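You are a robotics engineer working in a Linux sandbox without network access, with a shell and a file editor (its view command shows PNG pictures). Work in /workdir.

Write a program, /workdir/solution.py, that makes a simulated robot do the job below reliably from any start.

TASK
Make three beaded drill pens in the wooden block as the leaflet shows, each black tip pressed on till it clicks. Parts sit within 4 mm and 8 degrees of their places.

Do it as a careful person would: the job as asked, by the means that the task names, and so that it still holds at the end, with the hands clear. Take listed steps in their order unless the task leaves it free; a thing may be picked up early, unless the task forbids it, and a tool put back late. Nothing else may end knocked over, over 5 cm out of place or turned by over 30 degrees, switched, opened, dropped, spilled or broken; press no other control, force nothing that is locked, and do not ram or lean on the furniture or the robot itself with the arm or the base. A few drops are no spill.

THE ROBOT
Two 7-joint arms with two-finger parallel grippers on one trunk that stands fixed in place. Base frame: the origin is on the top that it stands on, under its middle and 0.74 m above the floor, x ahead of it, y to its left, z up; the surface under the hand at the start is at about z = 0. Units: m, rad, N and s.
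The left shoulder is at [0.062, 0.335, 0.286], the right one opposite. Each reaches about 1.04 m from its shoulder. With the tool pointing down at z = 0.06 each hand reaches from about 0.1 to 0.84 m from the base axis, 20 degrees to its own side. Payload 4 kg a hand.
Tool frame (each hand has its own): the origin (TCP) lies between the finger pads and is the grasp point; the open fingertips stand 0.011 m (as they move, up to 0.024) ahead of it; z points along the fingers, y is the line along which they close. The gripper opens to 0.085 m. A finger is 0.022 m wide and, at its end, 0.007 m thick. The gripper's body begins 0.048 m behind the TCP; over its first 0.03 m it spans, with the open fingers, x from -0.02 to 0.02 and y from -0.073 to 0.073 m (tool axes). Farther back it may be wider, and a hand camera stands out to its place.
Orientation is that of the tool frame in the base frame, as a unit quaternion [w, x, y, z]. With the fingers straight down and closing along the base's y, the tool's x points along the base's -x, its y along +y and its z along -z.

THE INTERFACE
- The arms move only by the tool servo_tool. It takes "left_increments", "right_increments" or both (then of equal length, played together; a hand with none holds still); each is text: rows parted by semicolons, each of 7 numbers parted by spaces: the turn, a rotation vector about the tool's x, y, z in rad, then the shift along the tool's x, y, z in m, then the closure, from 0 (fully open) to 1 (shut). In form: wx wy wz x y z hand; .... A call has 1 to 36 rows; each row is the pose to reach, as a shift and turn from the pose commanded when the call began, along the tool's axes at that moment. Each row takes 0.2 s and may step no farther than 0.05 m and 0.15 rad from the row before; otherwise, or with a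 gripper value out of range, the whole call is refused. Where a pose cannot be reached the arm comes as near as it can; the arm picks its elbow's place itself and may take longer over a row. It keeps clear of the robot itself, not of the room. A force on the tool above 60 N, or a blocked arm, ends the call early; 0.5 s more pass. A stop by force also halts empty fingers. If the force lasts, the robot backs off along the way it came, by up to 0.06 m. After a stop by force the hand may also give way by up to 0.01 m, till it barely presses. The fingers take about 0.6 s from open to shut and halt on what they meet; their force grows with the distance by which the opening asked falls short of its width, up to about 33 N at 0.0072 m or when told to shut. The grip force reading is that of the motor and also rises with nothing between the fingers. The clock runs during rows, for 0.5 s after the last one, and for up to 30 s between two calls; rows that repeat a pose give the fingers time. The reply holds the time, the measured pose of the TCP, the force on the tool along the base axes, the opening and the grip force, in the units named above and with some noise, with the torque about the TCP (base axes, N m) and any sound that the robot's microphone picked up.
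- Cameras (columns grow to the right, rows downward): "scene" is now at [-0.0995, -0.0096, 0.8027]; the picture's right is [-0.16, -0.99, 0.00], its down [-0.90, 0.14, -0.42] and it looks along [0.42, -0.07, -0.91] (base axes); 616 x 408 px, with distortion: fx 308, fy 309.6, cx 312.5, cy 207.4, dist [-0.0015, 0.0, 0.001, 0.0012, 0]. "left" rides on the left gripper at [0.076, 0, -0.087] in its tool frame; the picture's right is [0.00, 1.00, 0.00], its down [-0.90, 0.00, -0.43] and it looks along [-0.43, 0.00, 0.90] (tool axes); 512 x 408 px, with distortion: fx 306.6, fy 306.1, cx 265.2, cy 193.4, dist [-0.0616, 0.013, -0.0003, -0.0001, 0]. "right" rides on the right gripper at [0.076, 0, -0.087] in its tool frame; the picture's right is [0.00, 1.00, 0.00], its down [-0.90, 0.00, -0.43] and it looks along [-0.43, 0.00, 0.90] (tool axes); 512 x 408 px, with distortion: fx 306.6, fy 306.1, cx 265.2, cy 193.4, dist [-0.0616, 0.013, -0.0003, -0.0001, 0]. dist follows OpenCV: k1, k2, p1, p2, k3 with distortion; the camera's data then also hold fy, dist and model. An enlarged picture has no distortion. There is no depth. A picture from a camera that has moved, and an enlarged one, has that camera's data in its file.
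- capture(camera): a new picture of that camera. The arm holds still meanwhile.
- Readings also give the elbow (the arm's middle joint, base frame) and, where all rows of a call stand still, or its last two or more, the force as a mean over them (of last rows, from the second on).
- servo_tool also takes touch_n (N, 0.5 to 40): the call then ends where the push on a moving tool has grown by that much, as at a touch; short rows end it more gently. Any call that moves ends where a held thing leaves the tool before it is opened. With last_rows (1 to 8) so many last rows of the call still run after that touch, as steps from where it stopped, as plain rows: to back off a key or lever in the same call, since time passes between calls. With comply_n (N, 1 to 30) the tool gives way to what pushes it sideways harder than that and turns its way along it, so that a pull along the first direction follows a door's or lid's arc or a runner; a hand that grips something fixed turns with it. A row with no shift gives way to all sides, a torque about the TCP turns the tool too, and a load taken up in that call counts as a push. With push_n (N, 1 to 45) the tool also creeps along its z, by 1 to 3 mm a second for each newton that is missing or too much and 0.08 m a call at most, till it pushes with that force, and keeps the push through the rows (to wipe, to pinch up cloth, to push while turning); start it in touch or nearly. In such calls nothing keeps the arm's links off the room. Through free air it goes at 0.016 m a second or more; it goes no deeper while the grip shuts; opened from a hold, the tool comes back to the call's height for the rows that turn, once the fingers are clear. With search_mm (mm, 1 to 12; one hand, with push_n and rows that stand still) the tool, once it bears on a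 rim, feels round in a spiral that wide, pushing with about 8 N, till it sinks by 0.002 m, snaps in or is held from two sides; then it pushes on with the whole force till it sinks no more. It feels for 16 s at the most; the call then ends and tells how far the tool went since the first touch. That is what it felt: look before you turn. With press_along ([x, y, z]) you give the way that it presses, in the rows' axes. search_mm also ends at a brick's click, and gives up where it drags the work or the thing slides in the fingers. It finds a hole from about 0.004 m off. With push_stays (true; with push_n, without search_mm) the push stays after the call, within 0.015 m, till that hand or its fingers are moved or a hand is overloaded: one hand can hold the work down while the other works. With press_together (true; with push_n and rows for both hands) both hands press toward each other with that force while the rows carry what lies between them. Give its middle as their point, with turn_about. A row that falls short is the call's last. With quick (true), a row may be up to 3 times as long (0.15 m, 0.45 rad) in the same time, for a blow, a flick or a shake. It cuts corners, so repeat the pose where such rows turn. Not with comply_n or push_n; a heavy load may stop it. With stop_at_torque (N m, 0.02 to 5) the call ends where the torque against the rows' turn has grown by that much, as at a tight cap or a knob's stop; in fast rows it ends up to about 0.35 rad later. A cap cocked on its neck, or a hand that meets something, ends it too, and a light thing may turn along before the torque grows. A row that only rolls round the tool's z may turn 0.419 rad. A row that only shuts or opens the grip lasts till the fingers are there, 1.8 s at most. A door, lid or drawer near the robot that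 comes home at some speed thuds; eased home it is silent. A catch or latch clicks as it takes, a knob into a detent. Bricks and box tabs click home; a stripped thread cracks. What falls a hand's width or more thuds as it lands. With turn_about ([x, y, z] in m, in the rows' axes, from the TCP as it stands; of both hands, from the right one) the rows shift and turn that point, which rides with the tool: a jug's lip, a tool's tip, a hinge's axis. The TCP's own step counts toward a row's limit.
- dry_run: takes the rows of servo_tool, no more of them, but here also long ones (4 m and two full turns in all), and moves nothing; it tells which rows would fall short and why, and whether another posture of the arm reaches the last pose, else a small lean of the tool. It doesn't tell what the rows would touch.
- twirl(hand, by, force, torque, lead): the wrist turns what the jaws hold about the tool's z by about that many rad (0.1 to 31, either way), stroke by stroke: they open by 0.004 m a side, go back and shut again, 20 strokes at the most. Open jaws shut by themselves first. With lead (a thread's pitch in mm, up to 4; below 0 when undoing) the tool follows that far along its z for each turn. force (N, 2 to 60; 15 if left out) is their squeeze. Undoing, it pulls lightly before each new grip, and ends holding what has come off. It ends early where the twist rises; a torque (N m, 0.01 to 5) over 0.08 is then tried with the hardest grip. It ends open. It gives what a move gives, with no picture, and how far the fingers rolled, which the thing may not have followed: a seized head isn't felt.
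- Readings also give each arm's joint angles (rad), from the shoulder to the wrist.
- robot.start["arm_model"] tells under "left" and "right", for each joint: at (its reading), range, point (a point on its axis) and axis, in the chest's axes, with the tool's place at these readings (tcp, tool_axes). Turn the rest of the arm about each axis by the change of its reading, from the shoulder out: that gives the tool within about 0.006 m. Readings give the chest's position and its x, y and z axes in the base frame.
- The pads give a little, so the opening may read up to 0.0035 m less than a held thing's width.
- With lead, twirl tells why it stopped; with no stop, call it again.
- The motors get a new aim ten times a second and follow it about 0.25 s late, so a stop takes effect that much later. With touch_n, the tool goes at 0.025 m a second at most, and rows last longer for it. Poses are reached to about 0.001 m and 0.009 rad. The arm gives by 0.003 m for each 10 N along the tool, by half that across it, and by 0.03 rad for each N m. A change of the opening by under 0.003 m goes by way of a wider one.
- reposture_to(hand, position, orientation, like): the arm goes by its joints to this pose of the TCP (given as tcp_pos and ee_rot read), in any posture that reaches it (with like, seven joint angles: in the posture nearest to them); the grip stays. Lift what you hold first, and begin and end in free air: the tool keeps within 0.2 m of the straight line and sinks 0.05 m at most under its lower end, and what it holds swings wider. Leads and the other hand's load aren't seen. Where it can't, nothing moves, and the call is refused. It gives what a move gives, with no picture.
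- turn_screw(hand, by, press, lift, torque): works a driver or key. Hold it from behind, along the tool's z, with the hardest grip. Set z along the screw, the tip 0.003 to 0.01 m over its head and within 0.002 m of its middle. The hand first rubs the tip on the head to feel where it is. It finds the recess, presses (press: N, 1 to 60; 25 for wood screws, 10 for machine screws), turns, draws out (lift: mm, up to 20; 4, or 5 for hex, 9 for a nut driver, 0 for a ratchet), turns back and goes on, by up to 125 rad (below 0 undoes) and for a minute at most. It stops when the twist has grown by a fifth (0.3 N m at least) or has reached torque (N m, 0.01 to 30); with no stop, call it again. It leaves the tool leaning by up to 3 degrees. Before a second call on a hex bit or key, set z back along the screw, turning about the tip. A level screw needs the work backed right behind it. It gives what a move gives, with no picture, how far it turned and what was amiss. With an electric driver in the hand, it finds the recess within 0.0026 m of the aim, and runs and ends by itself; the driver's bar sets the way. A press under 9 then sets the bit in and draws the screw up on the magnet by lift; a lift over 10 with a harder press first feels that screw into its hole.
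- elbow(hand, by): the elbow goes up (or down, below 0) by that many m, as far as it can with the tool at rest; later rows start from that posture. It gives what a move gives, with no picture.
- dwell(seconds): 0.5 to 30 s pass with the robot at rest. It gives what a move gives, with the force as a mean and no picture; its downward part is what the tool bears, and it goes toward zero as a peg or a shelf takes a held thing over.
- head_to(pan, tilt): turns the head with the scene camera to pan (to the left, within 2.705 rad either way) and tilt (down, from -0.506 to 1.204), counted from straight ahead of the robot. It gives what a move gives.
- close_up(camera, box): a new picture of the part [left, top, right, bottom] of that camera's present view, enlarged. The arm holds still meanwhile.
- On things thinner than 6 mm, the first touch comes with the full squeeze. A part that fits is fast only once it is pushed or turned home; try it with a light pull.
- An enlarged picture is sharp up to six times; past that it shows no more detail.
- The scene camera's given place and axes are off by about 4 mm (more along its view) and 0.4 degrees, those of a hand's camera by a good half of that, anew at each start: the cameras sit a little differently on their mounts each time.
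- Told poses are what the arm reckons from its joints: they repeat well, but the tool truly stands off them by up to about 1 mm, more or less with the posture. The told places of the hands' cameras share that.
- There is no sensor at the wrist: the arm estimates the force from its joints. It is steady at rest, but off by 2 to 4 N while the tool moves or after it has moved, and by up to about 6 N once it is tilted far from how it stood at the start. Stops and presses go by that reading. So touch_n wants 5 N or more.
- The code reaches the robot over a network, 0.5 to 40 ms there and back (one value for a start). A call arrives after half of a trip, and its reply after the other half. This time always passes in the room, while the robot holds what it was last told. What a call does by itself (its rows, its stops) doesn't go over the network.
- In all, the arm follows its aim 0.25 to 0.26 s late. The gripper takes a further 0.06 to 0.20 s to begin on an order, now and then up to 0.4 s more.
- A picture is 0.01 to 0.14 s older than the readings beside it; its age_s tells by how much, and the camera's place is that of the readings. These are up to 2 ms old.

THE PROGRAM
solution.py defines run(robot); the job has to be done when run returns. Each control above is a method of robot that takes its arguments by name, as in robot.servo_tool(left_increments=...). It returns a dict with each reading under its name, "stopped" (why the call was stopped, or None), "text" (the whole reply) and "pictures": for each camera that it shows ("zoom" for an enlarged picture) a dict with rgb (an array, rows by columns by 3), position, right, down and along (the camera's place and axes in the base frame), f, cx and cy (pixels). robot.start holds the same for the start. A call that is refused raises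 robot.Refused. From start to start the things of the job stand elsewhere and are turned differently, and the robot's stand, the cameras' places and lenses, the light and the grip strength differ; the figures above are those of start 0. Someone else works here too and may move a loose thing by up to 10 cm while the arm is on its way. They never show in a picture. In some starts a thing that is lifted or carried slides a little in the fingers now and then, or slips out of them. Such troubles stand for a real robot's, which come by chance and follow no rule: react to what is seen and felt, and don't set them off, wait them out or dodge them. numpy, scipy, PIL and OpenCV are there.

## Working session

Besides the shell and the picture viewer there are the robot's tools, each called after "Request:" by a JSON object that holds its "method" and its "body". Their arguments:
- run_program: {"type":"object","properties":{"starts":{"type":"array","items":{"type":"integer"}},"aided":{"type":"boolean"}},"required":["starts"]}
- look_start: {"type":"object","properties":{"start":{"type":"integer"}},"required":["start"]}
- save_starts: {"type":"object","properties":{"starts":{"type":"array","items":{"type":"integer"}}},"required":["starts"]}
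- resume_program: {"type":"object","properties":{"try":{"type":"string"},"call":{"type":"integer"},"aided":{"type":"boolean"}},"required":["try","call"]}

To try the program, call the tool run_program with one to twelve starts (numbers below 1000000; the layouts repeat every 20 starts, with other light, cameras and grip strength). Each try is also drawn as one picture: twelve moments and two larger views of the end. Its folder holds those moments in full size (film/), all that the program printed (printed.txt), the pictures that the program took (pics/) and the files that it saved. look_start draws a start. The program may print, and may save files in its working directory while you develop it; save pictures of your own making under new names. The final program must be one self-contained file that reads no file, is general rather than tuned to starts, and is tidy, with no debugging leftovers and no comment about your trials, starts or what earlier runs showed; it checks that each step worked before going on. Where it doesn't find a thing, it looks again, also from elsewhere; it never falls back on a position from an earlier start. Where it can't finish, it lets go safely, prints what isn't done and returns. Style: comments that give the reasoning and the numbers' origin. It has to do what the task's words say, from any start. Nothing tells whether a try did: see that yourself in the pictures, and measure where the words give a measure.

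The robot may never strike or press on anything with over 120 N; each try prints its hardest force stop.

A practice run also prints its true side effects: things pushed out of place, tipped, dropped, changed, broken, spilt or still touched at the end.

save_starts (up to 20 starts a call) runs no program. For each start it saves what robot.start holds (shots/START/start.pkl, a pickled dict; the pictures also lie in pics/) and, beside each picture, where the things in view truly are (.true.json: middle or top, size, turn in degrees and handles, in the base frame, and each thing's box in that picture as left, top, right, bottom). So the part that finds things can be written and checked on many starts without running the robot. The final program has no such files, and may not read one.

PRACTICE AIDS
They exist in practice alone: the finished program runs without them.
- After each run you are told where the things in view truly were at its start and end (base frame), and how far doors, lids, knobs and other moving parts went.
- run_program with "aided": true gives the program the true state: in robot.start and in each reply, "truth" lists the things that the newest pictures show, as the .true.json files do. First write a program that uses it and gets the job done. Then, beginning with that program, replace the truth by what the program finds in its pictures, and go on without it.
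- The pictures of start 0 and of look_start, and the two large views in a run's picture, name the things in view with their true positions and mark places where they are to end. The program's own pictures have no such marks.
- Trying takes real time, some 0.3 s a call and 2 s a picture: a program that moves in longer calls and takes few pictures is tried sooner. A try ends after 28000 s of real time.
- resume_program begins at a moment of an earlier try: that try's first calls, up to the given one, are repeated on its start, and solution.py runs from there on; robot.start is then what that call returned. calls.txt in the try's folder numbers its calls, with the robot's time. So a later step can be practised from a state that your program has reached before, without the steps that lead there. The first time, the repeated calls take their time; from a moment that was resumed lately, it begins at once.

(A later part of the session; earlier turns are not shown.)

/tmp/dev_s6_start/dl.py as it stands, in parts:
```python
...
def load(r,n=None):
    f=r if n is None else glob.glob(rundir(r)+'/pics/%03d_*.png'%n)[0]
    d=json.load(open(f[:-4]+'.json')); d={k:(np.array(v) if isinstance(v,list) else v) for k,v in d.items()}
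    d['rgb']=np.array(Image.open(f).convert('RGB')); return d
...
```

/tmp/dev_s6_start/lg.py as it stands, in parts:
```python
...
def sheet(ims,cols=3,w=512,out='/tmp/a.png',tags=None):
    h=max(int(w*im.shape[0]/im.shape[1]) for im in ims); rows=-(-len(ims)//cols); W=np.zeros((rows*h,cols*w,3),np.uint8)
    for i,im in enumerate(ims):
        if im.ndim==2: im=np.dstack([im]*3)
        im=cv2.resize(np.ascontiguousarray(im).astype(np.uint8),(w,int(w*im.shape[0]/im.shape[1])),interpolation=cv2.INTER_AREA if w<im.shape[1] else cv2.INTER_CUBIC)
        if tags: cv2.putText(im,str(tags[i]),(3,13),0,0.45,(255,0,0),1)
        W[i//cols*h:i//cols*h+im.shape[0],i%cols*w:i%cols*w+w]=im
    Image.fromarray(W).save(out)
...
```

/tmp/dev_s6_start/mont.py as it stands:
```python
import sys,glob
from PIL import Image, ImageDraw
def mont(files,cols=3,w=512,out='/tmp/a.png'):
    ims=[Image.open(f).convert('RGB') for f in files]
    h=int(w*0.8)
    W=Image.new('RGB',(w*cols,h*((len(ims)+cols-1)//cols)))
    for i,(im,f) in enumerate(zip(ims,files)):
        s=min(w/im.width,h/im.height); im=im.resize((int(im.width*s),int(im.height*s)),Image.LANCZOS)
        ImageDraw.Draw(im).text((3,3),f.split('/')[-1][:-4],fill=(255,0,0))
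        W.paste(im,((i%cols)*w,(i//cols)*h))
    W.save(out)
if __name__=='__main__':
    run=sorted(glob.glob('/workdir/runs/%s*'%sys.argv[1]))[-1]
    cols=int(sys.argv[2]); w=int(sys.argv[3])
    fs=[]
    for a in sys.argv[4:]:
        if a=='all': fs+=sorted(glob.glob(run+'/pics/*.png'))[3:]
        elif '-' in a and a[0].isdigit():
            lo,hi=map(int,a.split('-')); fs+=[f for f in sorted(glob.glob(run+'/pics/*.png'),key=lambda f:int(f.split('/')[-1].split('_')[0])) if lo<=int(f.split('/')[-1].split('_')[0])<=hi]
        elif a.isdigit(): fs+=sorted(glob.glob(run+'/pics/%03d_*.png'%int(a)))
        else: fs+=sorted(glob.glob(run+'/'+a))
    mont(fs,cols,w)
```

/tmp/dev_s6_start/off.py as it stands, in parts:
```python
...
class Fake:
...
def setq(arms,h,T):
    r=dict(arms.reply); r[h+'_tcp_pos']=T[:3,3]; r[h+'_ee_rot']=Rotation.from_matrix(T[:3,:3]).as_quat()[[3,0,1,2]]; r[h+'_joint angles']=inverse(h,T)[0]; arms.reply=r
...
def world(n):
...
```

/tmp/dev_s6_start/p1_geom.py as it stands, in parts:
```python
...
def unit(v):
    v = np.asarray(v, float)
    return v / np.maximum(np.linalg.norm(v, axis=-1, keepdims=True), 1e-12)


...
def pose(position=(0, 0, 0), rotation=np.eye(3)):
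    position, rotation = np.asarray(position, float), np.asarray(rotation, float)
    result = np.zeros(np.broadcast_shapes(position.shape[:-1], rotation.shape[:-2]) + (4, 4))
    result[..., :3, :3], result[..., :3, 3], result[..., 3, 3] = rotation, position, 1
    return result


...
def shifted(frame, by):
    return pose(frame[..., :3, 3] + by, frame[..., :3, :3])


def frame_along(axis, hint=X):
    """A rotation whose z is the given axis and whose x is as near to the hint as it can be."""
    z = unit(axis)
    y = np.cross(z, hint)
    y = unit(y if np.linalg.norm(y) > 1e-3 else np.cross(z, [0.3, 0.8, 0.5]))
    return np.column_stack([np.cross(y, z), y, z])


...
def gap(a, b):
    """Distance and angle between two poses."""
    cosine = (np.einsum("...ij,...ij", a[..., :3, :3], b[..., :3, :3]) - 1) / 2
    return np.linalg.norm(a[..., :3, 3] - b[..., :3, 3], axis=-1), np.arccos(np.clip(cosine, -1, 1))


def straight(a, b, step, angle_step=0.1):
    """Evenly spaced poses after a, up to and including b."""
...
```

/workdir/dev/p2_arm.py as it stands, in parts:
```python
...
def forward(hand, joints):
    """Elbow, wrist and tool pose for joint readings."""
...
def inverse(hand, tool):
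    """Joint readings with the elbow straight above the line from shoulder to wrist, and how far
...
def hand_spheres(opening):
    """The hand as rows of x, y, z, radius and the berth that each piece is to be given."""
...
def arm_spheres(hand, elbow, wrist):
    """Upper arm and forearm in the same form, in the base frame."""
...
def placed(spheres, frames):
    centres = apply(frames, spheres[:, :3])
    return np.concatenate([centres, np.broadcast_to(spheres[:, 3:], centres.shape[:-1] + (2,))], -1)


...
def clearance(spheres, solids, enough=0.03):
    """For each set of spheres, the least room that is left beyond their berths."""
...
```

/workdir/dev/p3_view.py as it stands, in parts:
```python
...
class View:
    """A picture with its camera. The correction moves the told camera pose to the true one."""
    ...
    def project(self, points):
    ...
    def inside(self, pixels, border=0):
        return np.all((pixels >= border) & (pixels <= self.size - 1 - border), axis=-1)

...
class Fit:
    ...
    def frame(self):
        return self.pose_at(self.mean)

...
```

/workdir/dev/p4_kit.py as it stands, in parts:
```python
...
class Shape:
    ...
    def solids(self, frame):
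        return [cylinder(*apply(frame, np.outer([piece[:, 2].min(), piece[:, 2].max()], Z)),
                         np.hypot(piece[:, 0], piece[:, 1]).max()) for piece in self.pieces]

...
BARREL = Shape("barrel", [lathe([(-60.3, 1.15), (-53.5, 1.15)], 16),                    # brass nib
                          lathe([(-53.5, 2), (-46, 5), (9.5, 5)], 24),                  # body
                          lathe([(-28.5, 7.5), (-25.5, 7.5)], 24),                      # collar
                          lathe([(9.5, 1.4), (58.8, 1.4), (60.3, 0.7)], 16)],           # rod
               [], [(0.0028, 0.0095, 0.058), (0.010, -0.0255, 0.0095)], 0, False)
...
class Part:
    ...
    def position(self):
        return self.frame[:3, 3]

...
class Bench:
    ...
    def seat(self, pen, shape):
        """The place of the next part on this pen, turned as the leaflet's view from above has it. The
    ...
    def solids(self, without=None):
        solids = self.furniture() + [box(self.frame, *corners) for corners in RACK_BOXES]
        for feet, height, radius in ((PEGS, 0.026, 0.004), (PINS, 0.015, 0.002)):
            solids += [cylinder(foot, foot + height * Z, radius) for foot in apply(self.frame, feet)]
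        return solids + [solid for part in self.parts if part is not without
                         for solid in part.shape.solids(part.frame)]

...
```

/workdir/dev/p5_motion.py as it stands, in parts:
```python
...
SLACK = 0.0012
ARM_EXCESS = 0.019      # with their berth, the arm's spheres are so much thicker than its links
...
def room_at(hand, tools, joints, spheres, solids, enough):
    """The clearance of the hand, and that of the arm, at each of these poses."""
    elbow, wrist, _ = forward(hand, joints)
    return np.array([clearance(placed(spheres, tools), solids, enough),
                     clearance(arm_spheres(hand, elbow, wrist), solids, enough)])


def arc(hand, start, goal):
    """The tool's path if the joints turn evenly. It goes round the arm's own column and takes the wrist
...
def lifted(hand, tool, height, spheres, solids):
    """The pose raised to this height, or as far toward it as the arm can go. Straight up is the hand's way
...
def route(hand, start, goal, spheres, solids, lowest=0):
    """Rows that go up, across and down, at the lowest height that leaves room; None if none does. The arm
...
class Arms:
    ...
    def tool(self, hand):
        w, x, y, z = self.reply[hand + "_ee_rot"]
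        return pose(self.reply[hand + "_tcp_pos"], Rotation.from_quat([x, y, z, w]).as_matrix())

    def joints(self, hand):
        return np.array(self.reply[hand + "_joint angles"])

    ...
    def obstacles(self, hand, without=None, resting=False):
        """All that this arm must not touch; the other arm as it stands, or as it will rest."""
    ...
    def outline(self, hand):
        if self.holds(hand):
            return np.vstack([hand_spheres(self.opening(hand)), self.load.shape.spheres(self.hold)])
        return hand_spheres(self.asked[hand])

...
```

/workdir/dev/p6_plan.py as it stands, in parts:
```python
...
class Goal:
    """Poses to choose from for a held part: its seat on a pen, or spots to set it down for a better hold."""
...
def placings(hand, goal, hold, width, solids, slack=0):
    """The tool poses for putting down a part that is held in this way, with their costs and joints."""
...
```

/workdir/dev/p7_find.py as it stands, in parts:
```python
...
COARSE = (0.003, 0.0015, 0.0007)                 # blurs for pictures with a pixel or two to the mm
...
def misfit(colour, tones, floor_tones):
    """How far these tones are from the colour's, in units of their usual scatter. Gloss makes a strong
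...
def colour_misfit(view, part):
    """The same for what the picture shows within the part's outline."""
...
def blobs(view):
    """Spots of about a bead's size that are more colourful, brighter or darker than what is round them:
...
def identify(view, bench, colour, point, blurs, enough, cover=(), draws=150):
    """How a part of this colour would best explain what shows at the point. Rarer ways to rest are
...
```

```bash
cd /workdir; grep -n "" runs/025_start55/trace.txt | sed -n 110,128p | cut -c1-200; sed -n 270,300p runs/025_start55/calls.txt | tr '\n' ';'; echo; grep -n "" runs/025_start53/trace.txt | grep -v "fit#" | sed -n 1,175p | grep -i "whi\|blu" | cut -c1-330
```

```text
110: 389.3 look_at right [ 86.2 396.7  16.1] 
111: 389.3 notice bla[396,-89,21]:0.58 bla[188,-87,21]:0.57 lil[93,428,17]:0.56 pin[130,269,6]:0.49 tea[377,-303,6]:0.45 ora[274,-35,15]:0.45 bla[157,-227,12]:0.45 red[210,-244,16]:0.44 pur[330,-307,8
112: 389.3 plan_for lil[93, 428, 17]:0.56 -> left cost 4.5 tilt 30 w18  
113: 404.8    call 288 reposture_to l {} stop: None z 100.0 F [-1.5 -0.3 -0.6] w 30.5
114: 408.2    fit#37 inspect grip n=1 score 0.71 mm [ 1.4 -4.3 -0. ] deg [-0.  0.  0.]
115: 408.2 inspect True lil[94, 424, 17]:1.00 
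116: 408.2 reach_for left cost 4.3 tilt 30 w18  [26s cpu]
117: 415.6 grasp w 16.8 N 15 
118: 422.2 carry tilt 29 
119: 422.2    fit#38 measure_hold grip n=1 score 0.72 mm [-0.6  0.1  1.7] deg [0.  0.3 0. ]
120: 422.2    fit#39 measure_pen other n=1 score 0.67 mm [ -4.1 -19.6   0.3] deg [-0.1  0.2 -0. ]
121: 434.8 lower short 0.4 
122: 437.9    fit#40 look_on_pen grip n=1 score 0.62 mm [-0.   0.8  0.4] deg [ 0.1 -0.1 -0. ]
123: 437.9 look_on_pen rise 0.4 yaw 0.0 
124: 437.9 add ===== pen 2 lilac True (call 317) [27s cpu]
125: 437.9 plan_for red[210, -244, 16]:0.44 -> left cost 2.1 tilt 0 w16  
126: 443.0    fit#41 inspect tall n=2 score 0.76 mm [-0.5 -0.1 -0. ] deg [  0.    0.  -15.2]
127: 443.0    fit#42 inspect tall n=2 score 0.43 mm [-0.9  0.3 -0. ] deg [-0.   0.   8.4]
128: 443.0 inspect True red[210, -244, 16]:1.00 
270 358.4 s capture;271 363.6 s servo_tool;272 371.0 s reposture_to;273 371.7 s servo_tool;274 372.5 s servo_tool;275 373.2 s servo_tool;276 373.9 s servo_tool;277 373.9 s capture;278 374.7 s dry_run;279 381.2 s servo_tool;280 381.2 s dry_run;281 386.3 s servo_tool;282 387.8 s servo_tool;283 388.5 s servo_tool;284 389.3 s servo_tool;285 389.3 s capture;286 395.9 s dry_run;287 400.3 s servo_tool;288 404.8 s reposture_to;289 406.0 s servo_tool;290 406.7 s servo_tool;291 407.4 s servo_tool;292 408.2 s servo_tool;293 408.2 s close_up;294 410.1 s servo_tool;295 412.4 s servo_tool;296 413.2 s servo_tool;297 413.9 s servo_tool;298 414.6 s servo_tool;299 415.6 s servo_tool;300 417.1 s servo_tool;
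8:  23.4 notice lil[236,169,26]:0.68 bla[417,-41,21]:0.56 bla[268,-272,21]:0.52 bla[162,-32,12]:0.51 sil[288,315,33]L:0.48 sil[288,375,33]L:0.48 sil[287,255,33]L:0.47 gre[423,-293,16]:0.47 lil[423,514,17]L:0.46 ora[252,-203,15]:0.41 pur[180,-350,8]:0.41 blu[173,52,8]:0.41 tea[447,-99,15]:0.39 red[486,32,7]:0.38 lil[219,127,28]L:
93: 316.8 notice bla[417,-41,21]:0.56 bla[268,-272,21]:0.52 bla[162,-32,12]:0.51 gre[423,-293,16]:0.47 ora[252,-203,15]:0.41 pur[180,-350,8]:0.41 blu[173,52,8]:0.41 pin[224,128,18]L:0.41 tea[447,-99,15]:0.39 red[486,32,7]:0.38 yel[380,-119,16]:0.30 [5s cpu]
97: 326.8 notice bla[417,-41,21]:0.60 bla[162,-32,12]:0.51 bla[267,-272,21]:0.50 gre[423,-294,16]:0.46 red[480,32,17]L:0.46 pur[181,-350,8]:0.42 ora[252,-203,15]:0.41 blu[173,52,7]:0.40 tea[447,-99,15]:0.39 yel[378,-119,17]L:0.29 [11s cpu]
99: 345.5 notice bla[417,-41,21]:0.60 bla[162,-32,12]:0.51 bla[267,-272,21]:0.50 gre[423,-294,16]:0.46 red[480,32,17]L:0.46 pur[181,-350,8]:0.42 ora[252,-203,15]:0.41 blu[173,52,7]:0.40 tea[447,-99,15]:0.39 yel[378,-119,17]L:0.29 [4s cpu]
101: 358.3 notice bla[417,-41,21]:0.60 bla[162,-32,12]:0.51 bla[267,-272,21]:0.50 gre[423,-294,16]:0.46 red[480,32,17]L:0.46 ora[252,-203,15]:0.41 blu[173,52,7]:0.40 tea[447,-99,15]:0.39 pur[182,-350,8]:0.36 yel[378,-119,17]L:0.29 
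103: 366.3 notice bla[417,-41,21]:0.60 bla[162,-32,12]:0.51 bla[267,-272,21]:0.50 lil[121,420,17]:0.50 gre[423,-294,16]:0.46 red[480,32,17]L:0.46 ora[252,-203,15]:0.41 blu[173,52,7]:0.40 tea[447,-99,15]:0.39 pur[182,-350,8]:0.36 yel[378,-119,17]L:0.29 [4s cpu]
186: 589.6 notice bla[417,-41,21]:0.59 bla[162,-32,12]:0.51 bla[268,-272,21]:0.51 blu[174,52,8]:0.41 pin[224,128,15]:0.36 yel[380,-119,16]:0.29 [10s cpu]
214: 672.0 plan_for blu[174, 52, 8]:0.41 -> right cost 2.1 tilt 0 w16  
219: 683.2 inspect True blu[175, 51, 8]L:1.00 slope -0 
220: 683.2 plan_for blu[175, 51, 8]L:1.00 -> right cost 7.5 tilt 15 w16  
224: 688.0 inspect True blu[175, 52, 8]L:1.00 slope -0 
233: 716.1 add ===== pen 1 blue True (call 542) [4s cpu]
247: 752.5 add ===== pen 2 white False (call 565) [15s cpu]
```

```bash
cd /workdir; cat > /tmp/t.py <<'E'
exec(open('/workdir/dev/off.py').read())
def explain(arms,hand,start,goal,spheres=None):
    spheres=arms.outline(hand) if spheres is None else spheres; solids=arms.obstacles(hand)
    for height in (0, 0.07, 0.10, 0.14, 0.18, 0.22, 0.27, 0.33, 0.40):
        first, last = (lifted(hand, end, height, spheres, solids) for end in (start, goal))
        across = arc(hand, first, last); corners = [start, first, *across, last, goal]
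        legs = [straight(a, b, 0.014) for a, b in zip(corners, corners[1:])]; fine = np.concatenate(legs)
        away = np.minimum(gap(fine, start)[0], np.linalg.norm((fine - goal)[:, :2, 3], axis=-1))
        J=inverse(hand, fine)[0]
        by_hand, by_arm = room_at(hand, fine, J, spheres, solids, 0.02) + SLACK
        sh=(by_hand / (0.0005 + np.minimum(0.2 * away, 0.018))); sh[:len(legs[0])]=99; i=sh.argmin(); j=by_arm.argmin()
        who=np.argmin([clearance(placed(spheres,fine[i:i+1]),[s])[0] for s in solids]); e,w,_=forward(hand,J[j:j+1]); who2=np.argmin([clearance(arm_spheres(hand,e,w),[s])[0] for s in solids])
        print(height,'first',(first[:3,3]*1000).round(),'last',(last[:3,3]*1000).round(),'hand %.2f room %.0f at %d/%d'%(sh[i],by_hand[i]*1000,i,len(fine)),(fine[i,:3,3]*1000).round(),'solid',who,(solids[who].frame[:3,3]*1000).round(),'| arm %.2f'%(1+by_arm[j]/ARM_EXCESS),j,who2)
if __name__=='__main__':
  for n in (10,17):
    arms=world(n); r0=Fake(n).start; arms.reply=r0; print(r0['left_tcp_pos'],r0['right_tcp_pos'],r0['right_ee_rot'])
    setq(arms,'left',arms.rest_poses['left'])
    explain(arms,'right',arms.tool('right'),arms.rest_poses['right'])
E
cp /tmp/t.py dev/why.py; OMP_NUM_THREADS=1 python /tmp/t.py; ls runs/025_start30 runs/025_start30/pics
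```

```text
[0.4564, -0.0522, 0.3695] [0.4347, -0.4522, 0.2977] [0.0, 0.0, 1.0, 0.0]
0 first [ 435. -452.  298.] last [ 380. -460.  420.] hand 0.49 room 3 at 23/49 [ 412. -459.  359.] solid 9 [ 315. -790. 1000.] | arm 2.12 0 0
0.07 first [ 435. -452.  298.] last [ 380. -460.  420.] hand 0.49 room 3 at 23/49 [ 412. -459.  359.] solid 9 [ 315. -790. 1000.] | arm 2.12 0 0
0.1 first [ 435. -452.  298.] last [ 380. -460.  420.] hand 0.49 room 3 at 23/49 [ 412. -459.  359.] solid 9 [ 315. -790. 1000.] | arm 2.12 0 0
0.14 first [ 435. -452.  298.] last [ 380. -460.  420.] hand 0.49 room 3 at 23/49 [ 412. -459.  359.] solid 9 [ 315. -790. 1000.] | arm 2.12 0 0
0.18 first [ 435. -452.  298.] last [ 380. -460.  420.] hand 0.49 room 3 at 23/49 [ 412. -459.  359.] solid 9 [ 315. -790. 1000.] | arm 2.12 0 0
0.22 first [ 435. -452.  298.] last [ 380. -460.  420.] hand 0.49 room 3 at 23/49 [ 412. -459.  359.] solid 9 [ 315. -790. 1000.] | arm 2.12 0 0
0.27 first [ 435. -452.  298.] last [ 380. -460.  420.] hand 0.49 room 3 at 23/49 [ 412. -459.  359.] solid 9 [ 315. -790. 1000.] | arm 2.12 0 0
0.33 first [ 435. -452.  298.] last [ 380. -460.  420.] hand 0.49 room 3 at 23/49 [ 412. -459.  359.] solid 9 [ 315. -790. 1000.] | arm 2.12 0 0
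0.4 first [ 435. -452.  298.] last [ 380. -460.  420.] hand 0.49 room 3 at 23/49 [ 412. -459.  359.] solid 9 [ 315. -790. 1000.] | arm 2.12 0 0
[0.4597, -0.0138, 0.37] [0.4248, -0.4613, 0.2646] [0.0, 0.0, 1.0, 0.001]
0 first [ 425. -461.  265.] last [ 380. -460.  420.] hand -0.31 room -2 at 23/49 [ 411. -464.  342.] solid 9 [ 315. -790. 1000.] | arm 2.12 0 0
0.07 first [ 425. -461.  265.] last [ 380. -460.  420.] hand -0.31 room -2 at 23/49 [ 411. -464.  342.] solid 9 [ 315. -790. 1000.] | arm 2.12 0 0
0.1 first [ 425. -461.  265.] last [ 380. -460.  420.] hand -0.31 room -2 at 23/49 [ 411. -464.  342.] solid 9 [ 315. -790. 1000.] | arm 2.12 0 0
0.14 first [ 425. -461.  265.] last [ 380. -460.  420.] hand -0.31 room -2 at 23/49 [ 411. -464.  342.] solid 9 [ 315. -790. 1000.] | arm 2.12 0 0
0.18 first [ 425. -461.  265.] last [ 380. -460.  420.] hand -0.31 room -2 at 23/49 [ 411. -464.  342.] solid 9 [ 315. -790. 1000.] | arm 2.12 0 0
0.22 first [ 425. -461.  265.] last [ 380. -460.  420.] hand -0.31 room -2 at 23/49 [ 411. -464.  342.] solid 9 [ 315. -790. 1000.] | arm 2.12 0 0
0.27 first [ 425. -461.  265.] last [ 380. -460.  420.] hand -0.31 room -2 at 23/49 [ 411. -464.  342.] solid 9 [ 315. -790. 1000.] | arm 2.12 0 0
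0.33 first [ 425. -461.  265.] last [ 380. -460.  420.] hand -0.31 room -2 at 23/49 [ 411. -464.  342.] solid 9 [ 315. -790. 1000.] | arm 2.12 0 0
0.4 first [ 425. -461.  265.] last [ 380. -460.  420.] hand -0.31 room -2 at 23/49 [ 411. -464.  342.] solid 9 [ 315. -790. 1000.] | arm 2.12 0 0
runs/025_start30:
calls.txt
f001_find_block.jpg
f002_find_leaflet.jpg
film
film.png
fits.pkl
pics
printed.txt
seen.pkl
solution.py
trace.txt

runs/025_start30/pics:
000_left.json
000_left.png
000_right.json
000_right.png
000_scene.json
000_scene.png
```

Request:
{"method": "save_starts", "body": {"starts": [30,37]}}

```text
shots/30: start.pkl, pics/000_scene.true.json, pics/000_right.true.json, pics/000_left.true.json
shots/37: start.pkl, pics/000_scene.true.json, pics/000_right.true.json, pics/000_left.true.json
```

```bash
cd /workdir; cat dev/peek.py; sed -n 95,108p runs/025_start46/calls.txt | tr '\n' ';'; cat > dev/peek.py <<'E'
def run(robot):
    r = robot.start
    for h in ('left', 'right'):
        print(h, [r[h + k] for k in ('_tcp_pos', '_ee_rot', '_joint angles', '_gripper_width')])
E
cp dev/peek.py solution.py
```

```text
def run(robot):
    r = robot.start
    print([l for l in r['text'].split('\n') if not any(l.startswith(k) for k in ('left_', 'right_', 'chest', 'head', 'clock'))], r['stopped'], [k for k in r if not k.startswith(('left_', 'right_'))])
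    for h in ('left', 'right'):
        print(h, r[h + '_tcp_pos'], r[h + '_joint angles'], r[h + '_gripper_width'])
    d = robot.dry_run(right_increments='0 0 0 0 0 -0.03 1;0 0 0 0 0 -0.06 1;0 0 0 0 0 0.0 1')
    print({k: v for k, v in d.items()})
95 127.0 s servo_tool;96 127.0 s close_up;97 129.3 s servo_tool;98 131.6 s servo_tool;99 132.4 s servo_tool;100 133.1 s servo_tool;101 133.8 s servo_tool;102 134.9 s servo_tool;103 136.2 s servo_tool;104 136.5 s dry_run;105 137.6 s servo_tool;106 137.7 s dry_run;107 138.9 s servo_tool;108 139.7 s servo_tool;
```

Request:
{"method": "resume_program", "body": {"try": "025_start46", "call": 105}}

```text
start 46: the program ran to its end; ended at 138 s after 0 calls; force stops 0; side effects: bead pen1 is still touched; picture: runs/027_start46/film.png
truly, at the start (base frame, m): silver pen barrel middle [0.236, 0.425, 0.034], turned 90.0 degrees; lilac pen grip middle [0.397, 0.372, 0.026], turned 121.0 degrees; red bead middle [0.258, -0.265, 0.008], turned 80.0 degrees; orange bead middle [0.23, -0.045, 0.016], turned 91.0 degrees; yellow bead middle [0.108, 0.134, 0.008], turned 102.0 degrees; silver pen barrel middle [0.236, 0.365, 0.034], turned 90.0 degrees; lilac pen grip middle [0.386, 0.315, 0.026], turned -56.0 degrees; green bead middle [0.386, -0.235, 0.017], turned 99.0 degrees; teal bead middle [0.398, -0.057, 0.016], turned -40.0 degrees; blue bead middle [0.153, -0.07, 0.008], turned 118.0 degrees; silver pen barrel middle [0.236, 0.305, 0.034], turned 90.0 degrees; purple bead middle [0.27, -0.114, 0.017], turned -34.0 degrees; pink bead middle [0.355, 0.246, 0.016], turned 47.0 degrees; white bead middle [0.36, 0.187, 0.017], turned 141.0 degrees; black placer tip middle [0.408, -0.133, 0.021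], turned 116.0 degrees; black placer tip middle [0.085, -0.235, 0.012], turned 112.0 degrees
truly, at the end (base frame, m): silver pen barrel middle [0.236, 0.424, 0.034], turned 90.0 degrees; lilac pen grip middle [0.397, 0.372, 0.026], turned 121.0 degrees; red bead middle [0.258, -0.265, 0.008], turned 80.0 degrees; orange bead middle [0.23, -0.045, 0.016], turned 91.0 degrees; yellow bead middle [0.108, 0.134, 0.008], turned 102.0 degrees; silver pen barrel middle [0.271, 0.305, 0.159], turned -90.0 degrees; lilac pen grip middle [0.386, 0.315, 0.026], turned -56.0 degrees; teal bead middle [0.398, -0.057, 0.016], turned -40.0 degrees; blue bead middle [0.153, -0.07, 0.008], turned 118.0 degrees; silver pen barrel middle [0.265, 0.21, 0.078], turned 53.0 degrees; lilac pen grip middle [0.195, 0.464, 0.026], turned -179.0 degrees; purple bead middle [0.27, -0.114, 0.017], turned -34.0 degrees; pink bead middle [0.355, 0.246, 0.016], turned 47.0 degrees; white bead middle [0.36, 0.187, 0.017], turned 141.0 degrees; black placer tip middle [0.408, -0.133, 0.021], turned 116.0 degrees; black placer tip middle [0.085, -0.235, 0.012], turned 112.0 degrees
left [[0.3322, 0.6899, 0.3595], [0.001, 1.0, 0.0, -0.002], [-1.356, 0.414, -0.695, 1.264, 0.26, 1.557, 0.7], 0.0296]
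right [[0.3087, 0.3051, 0.1738], [-0.042, 0.0, 0.999, -0.002], [1.107, 1.141, -0.332, 0.391, 0.223, 1.66, 1.906], 0.0029]
```

Request:
{"method": "resume_program", "body": {"try": "025_start55", "call": 277}}

```text
start 55: the program ran to its end; ended at 374 s after 0 calls; force stops 0; side effects: none; picture: runs/028_start55/film.png
truly, at the start (base frame, m): silver pen barrel middle [0.236, 0.425, 0.034], turned 90.0 degrees; lilac pen grip middle [0.402, 0.495, 0.026], turned 20.0 degrees; red bead middle [0.211, -0.245, 0.017], turned -142.0 degrees; orange bead middle [0.274, -0.036, 0.016], turned -43.0 degrees; yellow bead middle [0.327, 0.181, 0.017], turned 136.0 degrees; silver pen barrel middle [0.236, 0.365, 0.034], turned 90.0 degrees; green bead middle [0.183, 0.087, 0.017], turned 7.0 degrees; teal bead middle [0.378, -0.303, 0.007], turned -51.0 degrees; blue bead middle [0.32, -0.174, 0.017], turned 36.0 degrees; silver pen barrel middle [0.236, 0.305, 0.034], turned 90.0 degrees; lilac pen grip middle [0.419, 0.29, 0.026], turned 73.0 degrees; purple bead middle [0.331, -0.307, 0.008], turned 99.0 degrees; pink bead middle [0.13, 0.268, 0.007], turned -179.0 degrees; white bead middle [0.351, 0.047, 0.017], turned -139.0 degrees; black placer tip middle [0.188, -0.088, 0.021], turned -101.0 degrees; black placer tip middle [0.396, -0.09, 0.021], turned 106.0 degrees
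truly, at the end (base frame, m): silver pen barrel middle [0.262, 0.062, 0.078], turned 65.0 degrees; lilac pen grip middle [0.276, 0.191, 0.069], turned -89.0 degrees; red bead middle [0.211, -0.245, 0.017], turned -142.0 degrees; orange bead middle [0.274, -0.036, 0.016], turned -43.0 degrees; green bead middle [0.183, 0.087, 0.017], turned 7.0 degrees; teal bead middle [0.378, -0.303, 0.007], turned -51.0 degrees; blue bead middle [0.32, -0.174, 0.017], turned 36.0 degrees; lilac pen grip middle [0.269, 0.127, 0.069], turned 60.0 degrees; purple bead middle [0.331, -0.307, 0.008], turned 99.0 degrees; pink bead middle [0.13, 0.268, 0.007], turned -179.0 degrees; white bead middle [0.351, 0.047, 0.017], turned -139.0 degrees; black placer tip middle [0.188, -0.088, 0.021], turned -101.0 degrees; black placer tip middle [0.396, -0.09, 0.021], turned 106.0 degrees; black placer tip middle [0.158, -0.228, 0.012], turned 156.0 degrees; wooden pen block middle [0.257, 0.128, 0.029], turned -96.0 degrees; beading project board middle [0.295, 0.145, 0.017], turned -90.0 degrees
left [[0.052, -0.0826, 0.1462], [0.001, 1.0, -0.003, -0.003], [1.553, 0.442, -0.04, 1.864, 0.016, 0.834, -1.595], 0.0305]
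right [[0.3813, -0.3048, 0.4201], [0.001, 1.0, 0.004, 0.0], [0.119, 0.019, 0.045, 1.478, 0.0, 1.644, -0.066], 0.0101]
```

Request:
{"method": "resume_program", "body": {"try": "025_start55", "call": 271}}

```text
start 55: the program ran to its end; ended at 364 s after 0 calls; force stops 0; side effects: none; picture: runs/029_start55/film.png
truly, at the start (base frame, m): silver pen barrel middle [0.236, 0.425, 0.034], turned 90.0 degrees; lilac pen grip middle [0.402, 0.495, 0.026], turned 20.0 degrees; red bead middle [0.211, -0.245, 0.017], turned -142.0 degrees; orange bead middle [0.274, -0.036, 0.016], turned -43.0 degrees; yellow bead middle [0.327, 0.181, 0.017], turned 136.0 degrees; silver pen barrel middle [0.236, 0.365, 0.034], turned 90.0 degrees; green bead middle [0.183, 0.087, 0.017], turned 7.0 degrees; teal bead middle [0.378, -0.303, 0.007], turned -51.0 degrees; blue bead middle [0.32, -0.174, 0.017], turned 36.0 degrees; silver pen barrel middle [0.236, 0.305, 0.034], turned 90.0 degrees; lilac pen grip middle [0.419, 0.29, 0.026], turned 73.0 degrees; purple bead middle [0.331, -0.307, 0.008], turned 99.0 degrees; pink bead middle [0.13, 0.268, 0.007], turned -179.0 degrees; white bead middle [0.351, 0.047, 0.017], turned -139.0 degrees; black placer tip middle [0.188, -0.088, 0.021], turned -101.0 degrees; black placer tip middle [0.396, -0.09, 0.021], turned 106.0 degrees
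truly, at the end (base frame, m): silver pen barrel middle [0.265, 0.08, 0.078], turned 72.0 degrees; lilac pen grip middle [0.264, 0.21, 0.069], turned -83.0 degrees; red bead middle [0.211, -0.245, 0.017], turned -142.0 degrees; orange bead middle [0.274, -0.036, 0.016], turned -43.0 degrees; yellow bead middle [0.327, 0.181, 0.017], turned 136.0 degrees; silver pen barrel middle [0.265, 0.145, 0.078], turned 68.0 degrees; green bead middle [0.183, 0.087, 0.017], turned 7.0 degrees; teal bead middle [0.378, -0.303, 0.007], turned -51.0 degrees; blue bead middle [0.32, -0.174, 0.017], turned 36.0 degrees; silver pen barrel middle [0.265, 0.21, 0.078], turned 53.0 degrees; lilac pen grip middle [0.265, 0.145, 0.069], turned 66.0 degrees; purple bead middle [0.331, -0.307, 0.008], turned 99.0 degrees; pink bead middle [0.13, 0.268, 0.007], turned -179.0 degrees; white bead middle [0.351, 0.047, 0.017], turned -139.0 degrees; black placer tip middle [0.188, -0.088, 0.021], turned -101.0 degrees; black placer tip middle [0.396, -0.09, 0.021], turned 106.0 degrees
left [[0.1437, 0.5037, 0.1795], [0.057, 0.86, 0.498, -0.098], [-1.066, 0.098, 0.047, 2.264, 0.01, 1.007, 0.058], 0.0305]
right [[0.3812, -0.3046, 0.42], [0.001, 1.0, 0.003, 0.0], [0.119, 0.021, 0.045, 1.477, 0.0, 1.644, -0.068], 0.0101]
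```

```bash
cd /workdir; cat > /tmp/t.py <<'E'
exec(open('/workdir/dev/why.py').read().split("if __name__")[0])
def setr(arms,h,d):
    r=dict(arms.reply)
    for k,v in zip(('_tcp_pos', '_ee_rot', '_joint angles', '_gripper_width'),d): r[h+k]=v
    arms.reply=r
arms=world(6); b=arms.bench
setr(arms,'left',[[0.3322, 0.6899, 0.3595], [0.001, 1.0, 0.0, -0.002], [-1.356, 0.414, -0.695, 1.264, 0.26, 1.557, 0.7], 0.0296])
setr(arms,'right',[[0.3087, 0.3051, 0.1738], [-0.042, 0.0, 0.999, -0.002], [1.107, 1.141, -0.332, 0.391, 0.223, 1.66, 1.906], 0.0029])
b.loose=[p for p in b.loose if p.colour!='silver' or p.position[1]>0.4]; b.pens[0].append(Part('silver',b.seat(0,BARREL)))
p=Part('silver',pose([0.271,0.305,0.159],frame_along(X,Z))); arms.load,arms.holder,arms.hold=p,'right',np.linalg.inv(arms.tool('right'))@p.frame
goal=Goal(BARREL,b.seat(1,BARREL),1); S=arms.obstacles('right')
T,c,J=placings('right',goal,arms.hold,0.0028,S,SLACK); c+=0.25*np.abs(J-inverse('right',arms.tool('right'))[0]).max(-1)
print(inverse('right',arms.tool('right')))
for i in np.argsort(c)[:2]:
    above=shifted(T[i],goal.rise*Z); print(c[i],above[:3,3],J[i]); explain(arms,'right',arms.tool('right'),above)
    w=route('right',arms.tool('right'),above,arms.outline('right'),S)
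    if w:
        course=np.linspace(arms.joints('right'),inverse('right',w[1][-1])[0],80); tl=forward('right',course)[2]
        print((room_at('right',tl,course,arms.outline('right'),b.solids(),0.03)*1000).round()[:,::5]); print((tl[::10,:3,3]*1000).round())
E
OMP_NUM_THREADS=1 python /tmp/t.py
```

```text
(array([ 1.163,  1.122, -0.   ,  0.405, -0.076,  1.652,  1.974]), np.float64(0.054867495991690884))
4.336598100766908 [0.272 0.132 0.164] [ 0.489  1.159 -0.     1.892 -1.533  1.49  -0.09 ]
0 first [309. 305. 174.] last [272. 132. 164.] hand -0.91 room -13 at 20/61 [239. 194. 112.] solid 59 [265. 210. 112.] | arm 2.12 0 0
0.07 first [309. 305. 174.] last [272. 132. 164.] hand -0.91 room -13 at 20/61 [239. 194. 112.] solid 59 [265. 210. 112.] | arm 2.12 0 0
0.1 first [309. 305. 174.] last [272. 132. 164.] hand -0.91 room -13 at 20/61 [239. 194. 112.] solid 59 [265. 210. 112.] | arm 2.12 0 0
0.14 first [309. 305. 174.] last [272. 132. 164.] hand -0.91 room -13 at 20/61 [239. 194. 112.] solid 59 [265. 210. 112.] | arm 2.12 0 0
0.18 first [309. 305. 180.] last [272. 132. 180.] hand -0.84 room -12 at 20/62 [241. 195. 123.] solid 59 [265. 210. 112.] | arm 2.12 0 0
0.22 first [309. 305. 195.] last [272. 132. 220.] hand -0.75 room -7 at 46/65 [233. 155. 204.] solid 59 [265. 210. 112.] | arm 2.12 0 0
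0.27 first [309. 305. 191.] last [272. 132. 270.] hand 0.08 room 2 at 15/69 [266. 226. 165.] solid 59 [265. 210. 112.] | arm 2.12 0 0
0.33 first [309. 305. 188.] last [272. 132. 330.] hand 1.15 room 21 at 17/75 [265. 224. 187.] solid 59 [265. 210. 112.] | arm 2.12 0 0
0.4 first [309. 305. 194.] last [272. 132. 400.] hand 1.15 room 21 at 17/80 [271. 231. 219.] solid 0 [ 60. 330. 165.] | arm 2.12 0 0
[[30. 30. 30. 18.  8. 27. 30. 30. 30. 30. 30. 30. 30. 30. 30. 30.]
 [30. 30. 30. 30. 30. 30. 30. 30. 30. 30. 30. 30. 30. 30. 30. 30.]]
[[309. 307. 171.]
 [280. 266. 165.]
 [251. 226. 171.]
 [224. 192. 189.]
 [205. 169. 215.]
 [197. 156. 248.]
 [207. 150. 281.]
 [234. 144. 310.]]
inf [0.28  0.145 0.164] [ 0.731  1.622 -0.     0.351 -1.069  2.275 -0.943]
0 first [309. 305. 174.] last [280. 145. 164.] hand -62.78 room -31 at 51/53 [280. 145. 164.] solid 13 [556. 101. 116.] | arm -2.36 49 13
0.07 first [309. 305. 174.] last [280. 145. 164.] hand -62.78 room -31 at 51/53 [280. 145. 164.] solid 13 [556. 101. 116.] | arm -2.36 49 13
0.1 first [309. 305. 174.] last [280. 145. 164.] hand -62.78 room -31 at 51/53 [280. 145. 164.] solid 13 [556. 101. 116.] | arm -2.36 49 13
0.14 first [309. 305. 174.] last [280. 145. 164.] hand -62.78 room -31 at 51/53 [280. 145. 164.] solid 13 [556. 101. 116.] | arm -2.36 49 13
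0.18 first [309. 305. 180.] last [280. 145. 164.] hand -62.78 room -31 at 51/53 [280. 145. 164.] solid 13 [556. 101. 116.] | arm -2.36 49 13
0.22 first [309. 305. 195.] last [280. 145. 164.] hand -62.78 room -31 at 52/54 [280. 145. 164.] solid 13 [556. 101. 116.] | arm -2.36 50 13
0.27 first [309. 305. 191.] last [280. 145. 164.] hand -62.78 room -31 at 52/54 [280. 145. 164.] solid 13 [556. 101. 116.] | arm -2.36 50 13
0.33 first [309. 305. 188.] last [280. 145. 164.] hand -62.78 room -31 at 52/54 [280. 145. 164.] solid 13 [556. 101. 116.] | arm -2.36 50 13
0.4 first [309. 305. 194.] last [280. 145. 164.] hand -62.78 room -31 at 52/54 [280. 145. 164.] solid 13 [556. 101. 116.] | arm -2.36 50 13
```

```bash
cd /workdir; cat > /tmp/t.py <<'E'
exec(open('/workdir/dev/why.py').read().split("if __name__")[0])
arms=world(15); b=arms.bench
for k in range(3): b.pens[k].append(Part('silver',b.seat(k,BARREL)))
course=np.linspace([-1.066, 0.098, 0.047, 2.264, 0.01, 1.007, 0.058],[1.553, 0.442, -0.04, 1.864, 0.016, 0.834, -1.595],21); tl=forward('left',course)[2]
r=(room_at('left',tl,course,hand_spheres(0.03),b.solids(),0.1)*1000).round()
a,c=tl[0,:3,3],tl[-1,:3,3]; d=unit(c-a)
for t,x in zip(tl,r.T): p=t[:3,3]; print((p*1000).round(),x,'off line %.0f'%(1000*np.linalg.norm(np.cross(p-a,d))))
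E
OMP_NUM_THREADS=1 python /tmp/t.py; python - <<'E'
import glob
print(sorted(glob.glob('/workdir/runs/025_start55/film/*')))
E
```

```text
[142. 504. 179.] [100. 100.] off line 0
[171. 501. 179.] [100. 100.] off line 29
[201. 493. 178.] [100. 100.] off line 59
[230. 479. 176.] [100. 100.] off line 90
[258. 461. 175.] [100. 100.] off line 121
[284. 438. 174.] [100. 100.] off line 150
[307. 410. 173.] [100. 100.] off line 177
[327. 378. 171.] [100. 100.] off line 201
[342. 342. 170.] [100. 100.] off line 222
[352. 303. 168.] [100. 100.] off line 238
[357. 261. 166.] [ 91. 100.] off line 248
[355. 217. 165.] [ 70. 100.] off line 253
[347. 173. 163.] [ 60. 100.] off line 251
[332. 129. 161.] [ 44. 100.] off line 243
[310.  87. 159.] [ 32. 100.] off line 228
[281.  47. 157.] [  6. 100.] off line 206
[246.  10. 155.] [ 40. 100.] off line 177
[206. -23. 153.] [ 79. 100.] off line 141
[159. -49. 151.] [ 96. 100.] off line 99
[108. -70. 148.] [100. 100.] off line 52
[ 54. -84. 146.] [100. 100.] off line 0
['/workdir/runs/025_start55/film/00_0s.png', '/workdir/runs/025_start55/film/01_46s.png', '/workdir/runs/025_start55/film/02_70s.png', '/workdir/runs/025_start55/film/03_108s.png', '/workdir/runs/025_start55/film/04_157s.png', '/workdir/runs/025_start55/film/05_230s.png', '/workdir/runs/025_start55/film/06_291s.png', '/workdir/runs/025_start55/film/07_396s.png', '/workdir/runs/025_start55/film/08_529s.png', '/workdir/runs/025_start55/film/09_690s.png', '/workdir/runs/025_start55/film/10_768s.png', '/workdir/runs/025_start55/film/11_873s.png']
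```

```bash
cd /workdir; ls runs/025_start53/pics | head -40 | tr '\n' ' '; cat > /tmp/t.py <<'E'
exec(open('/workdir/dev/lg.py').read())
def pic(path):
    d=json.load(open(path[:-4]+'.json')); d['rgb']=np.array(Image.open(path).convert('RGB')); return d
ims=[];tags=[]
for p in sorted(glob.glob('/workdir/runs/025_start53/pics/*.png')):
    d=pic(p); 
    if 'position' not in d: print(d.keys()); break
    v=View(d); u=v.project(np.array([0.139,0.063,0.008]))
    if v.position[2]>0.7 and v.focal[0]>600 and v.inside(u,5):
        x,y=u.astype(int); im=np.pad(v.rgb,((100,100),(100,100),(0,0)))[y:y+200,x:x+200]; ims.append(im); tags.append(p[-16:]+str((x,y)))
print(len(ims)); sheet(ims[:6],3,400,tags=tags)
E
python /tmp/t.py
```

```text
000_left.json 000_left.png 000_right.json 000_right.png 000_scene.json 000_scene.png 007_zoom.json 007_zoom.png 008_zoom.json 008_zoom.png 009_zoom.json 009_zoom.png 010_zoom.json 010_zoom.png 017_right.json 017_right.png 021_scene.json 021_scene.png 022_zoom.json 022_zoom.png 023_zoom.json 023_zoom.png 024_zoom.json 024_zoom.png 025_zoom.json 025_zoom.png 026_zoom.json 026_zoom.png 027_zoom.json 027_zoom.png 035_zoom.json 035_zoom.png 058_zoom.json 058_zoom.png 059_left.json 059_left.png 070_zoom.json 070_zoom.png 080_zoom.json 080_zoom.png 4
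```

View /tmp/a.png

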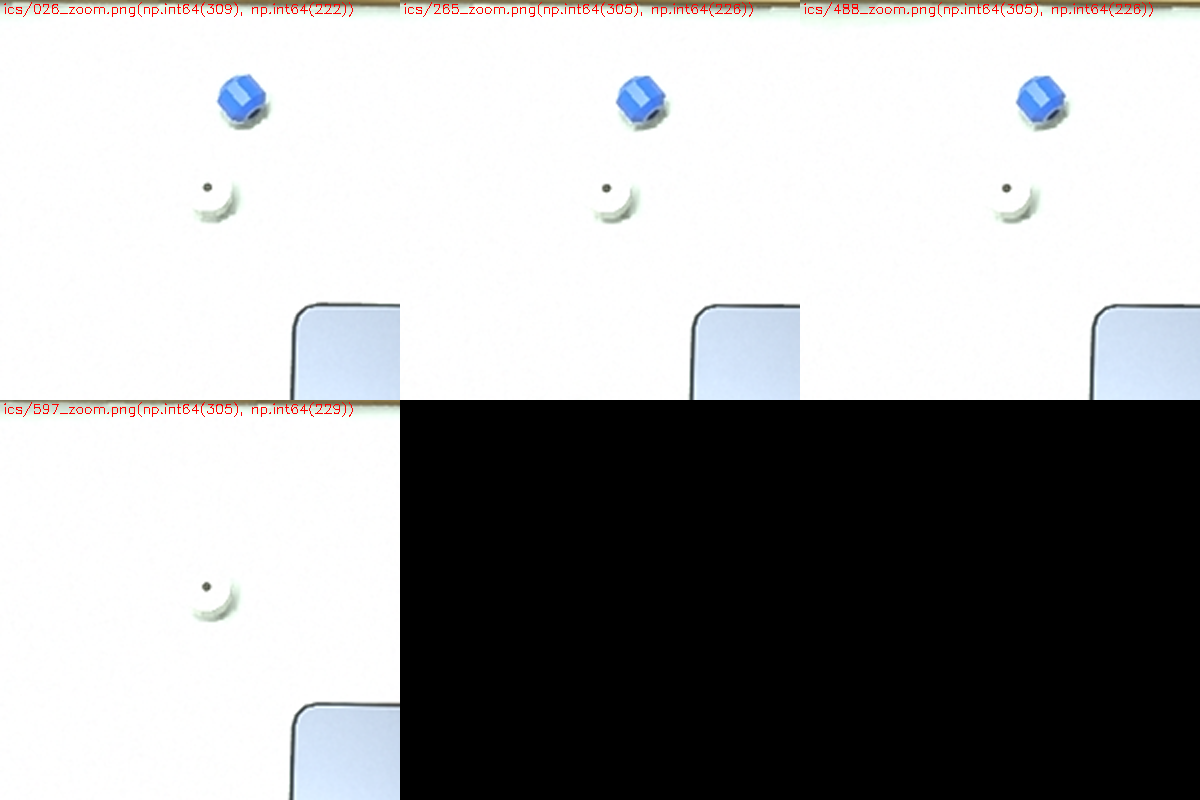

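```bash
cd /workdir; cat >> dev/lg.py <<'E'
def pic(path):
    d=json.load(open(path[:-4]+'.json')); d['rgb']=np.array(Image.open(path).convert('RGB')); return d
E
cat > /tmp/t.py <<'E'
exec(open('/workdir/dev/off.py').read())
arms=world(13); b=arms.bench
for nm in ('026','597'):
    v=View(pic(f'/workdir/runs/025_start53/pics/{nm}_zoom.png')); P=np.array([0.139,0.063,0.008]); u=v.project(P)
    for marked,_,pt,tones,ft in blobs(v):
        q=v.project(pt)
        if np.linalg.norm(q-u)<40:
            print('blob',q,marked,{c:round(misfit(c,tones,ft),1) for c in ('white','silver','black','lilac')})
            p=identify(v,b,'white',pt,COARSE,0.38); print(p.position,p.score,colour_misfit(v,p))
E
OMP_NUM_THREADS=1 python /tmp/t.py; python dev/mont.py 025_start53 3 400 'f02[0-9]*inspect*' 'f08[0-7]*inspect*'
```

```text
blob [323. 227.] 0.04360599 {'white': np.float64(1.8), 'silver': np.float64(2.3), 'black': np.float64(3.2), 'lilac': np.float64(3.4)}
[0.14  0.058 0.008] 0.17036361096224298 1.6284381623079693
blob [321. 227.] 0.06827274 {'white': np.float64(2.0), 'silver': np.float64(2.3), 'black': np.float64(3.1), 'lilac': np.float64(3.4)}
[0.14  0.058 0.008] 0.1613479731286688 1.6284372563817586
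blob [318. 235.] 0.045830972 {'white': np.float64(1.8), 'silver': np.float64(2.3), 'black': np.float64(3.3), 'lilac': np.float64(3.4)}
[0.141 0.058 0.008] 0.18769222514618517 1.6273135008468627
blob [316. 233.] 0.06226228 {'white': np.float64(1.8), 'silver': np.float64(2.3), 'black': np.float64(3.2), 'lilac': np.float64(3.4)}
[0.141 0.058 0.008] 0.17928004626445895 1.6268141368116438
```

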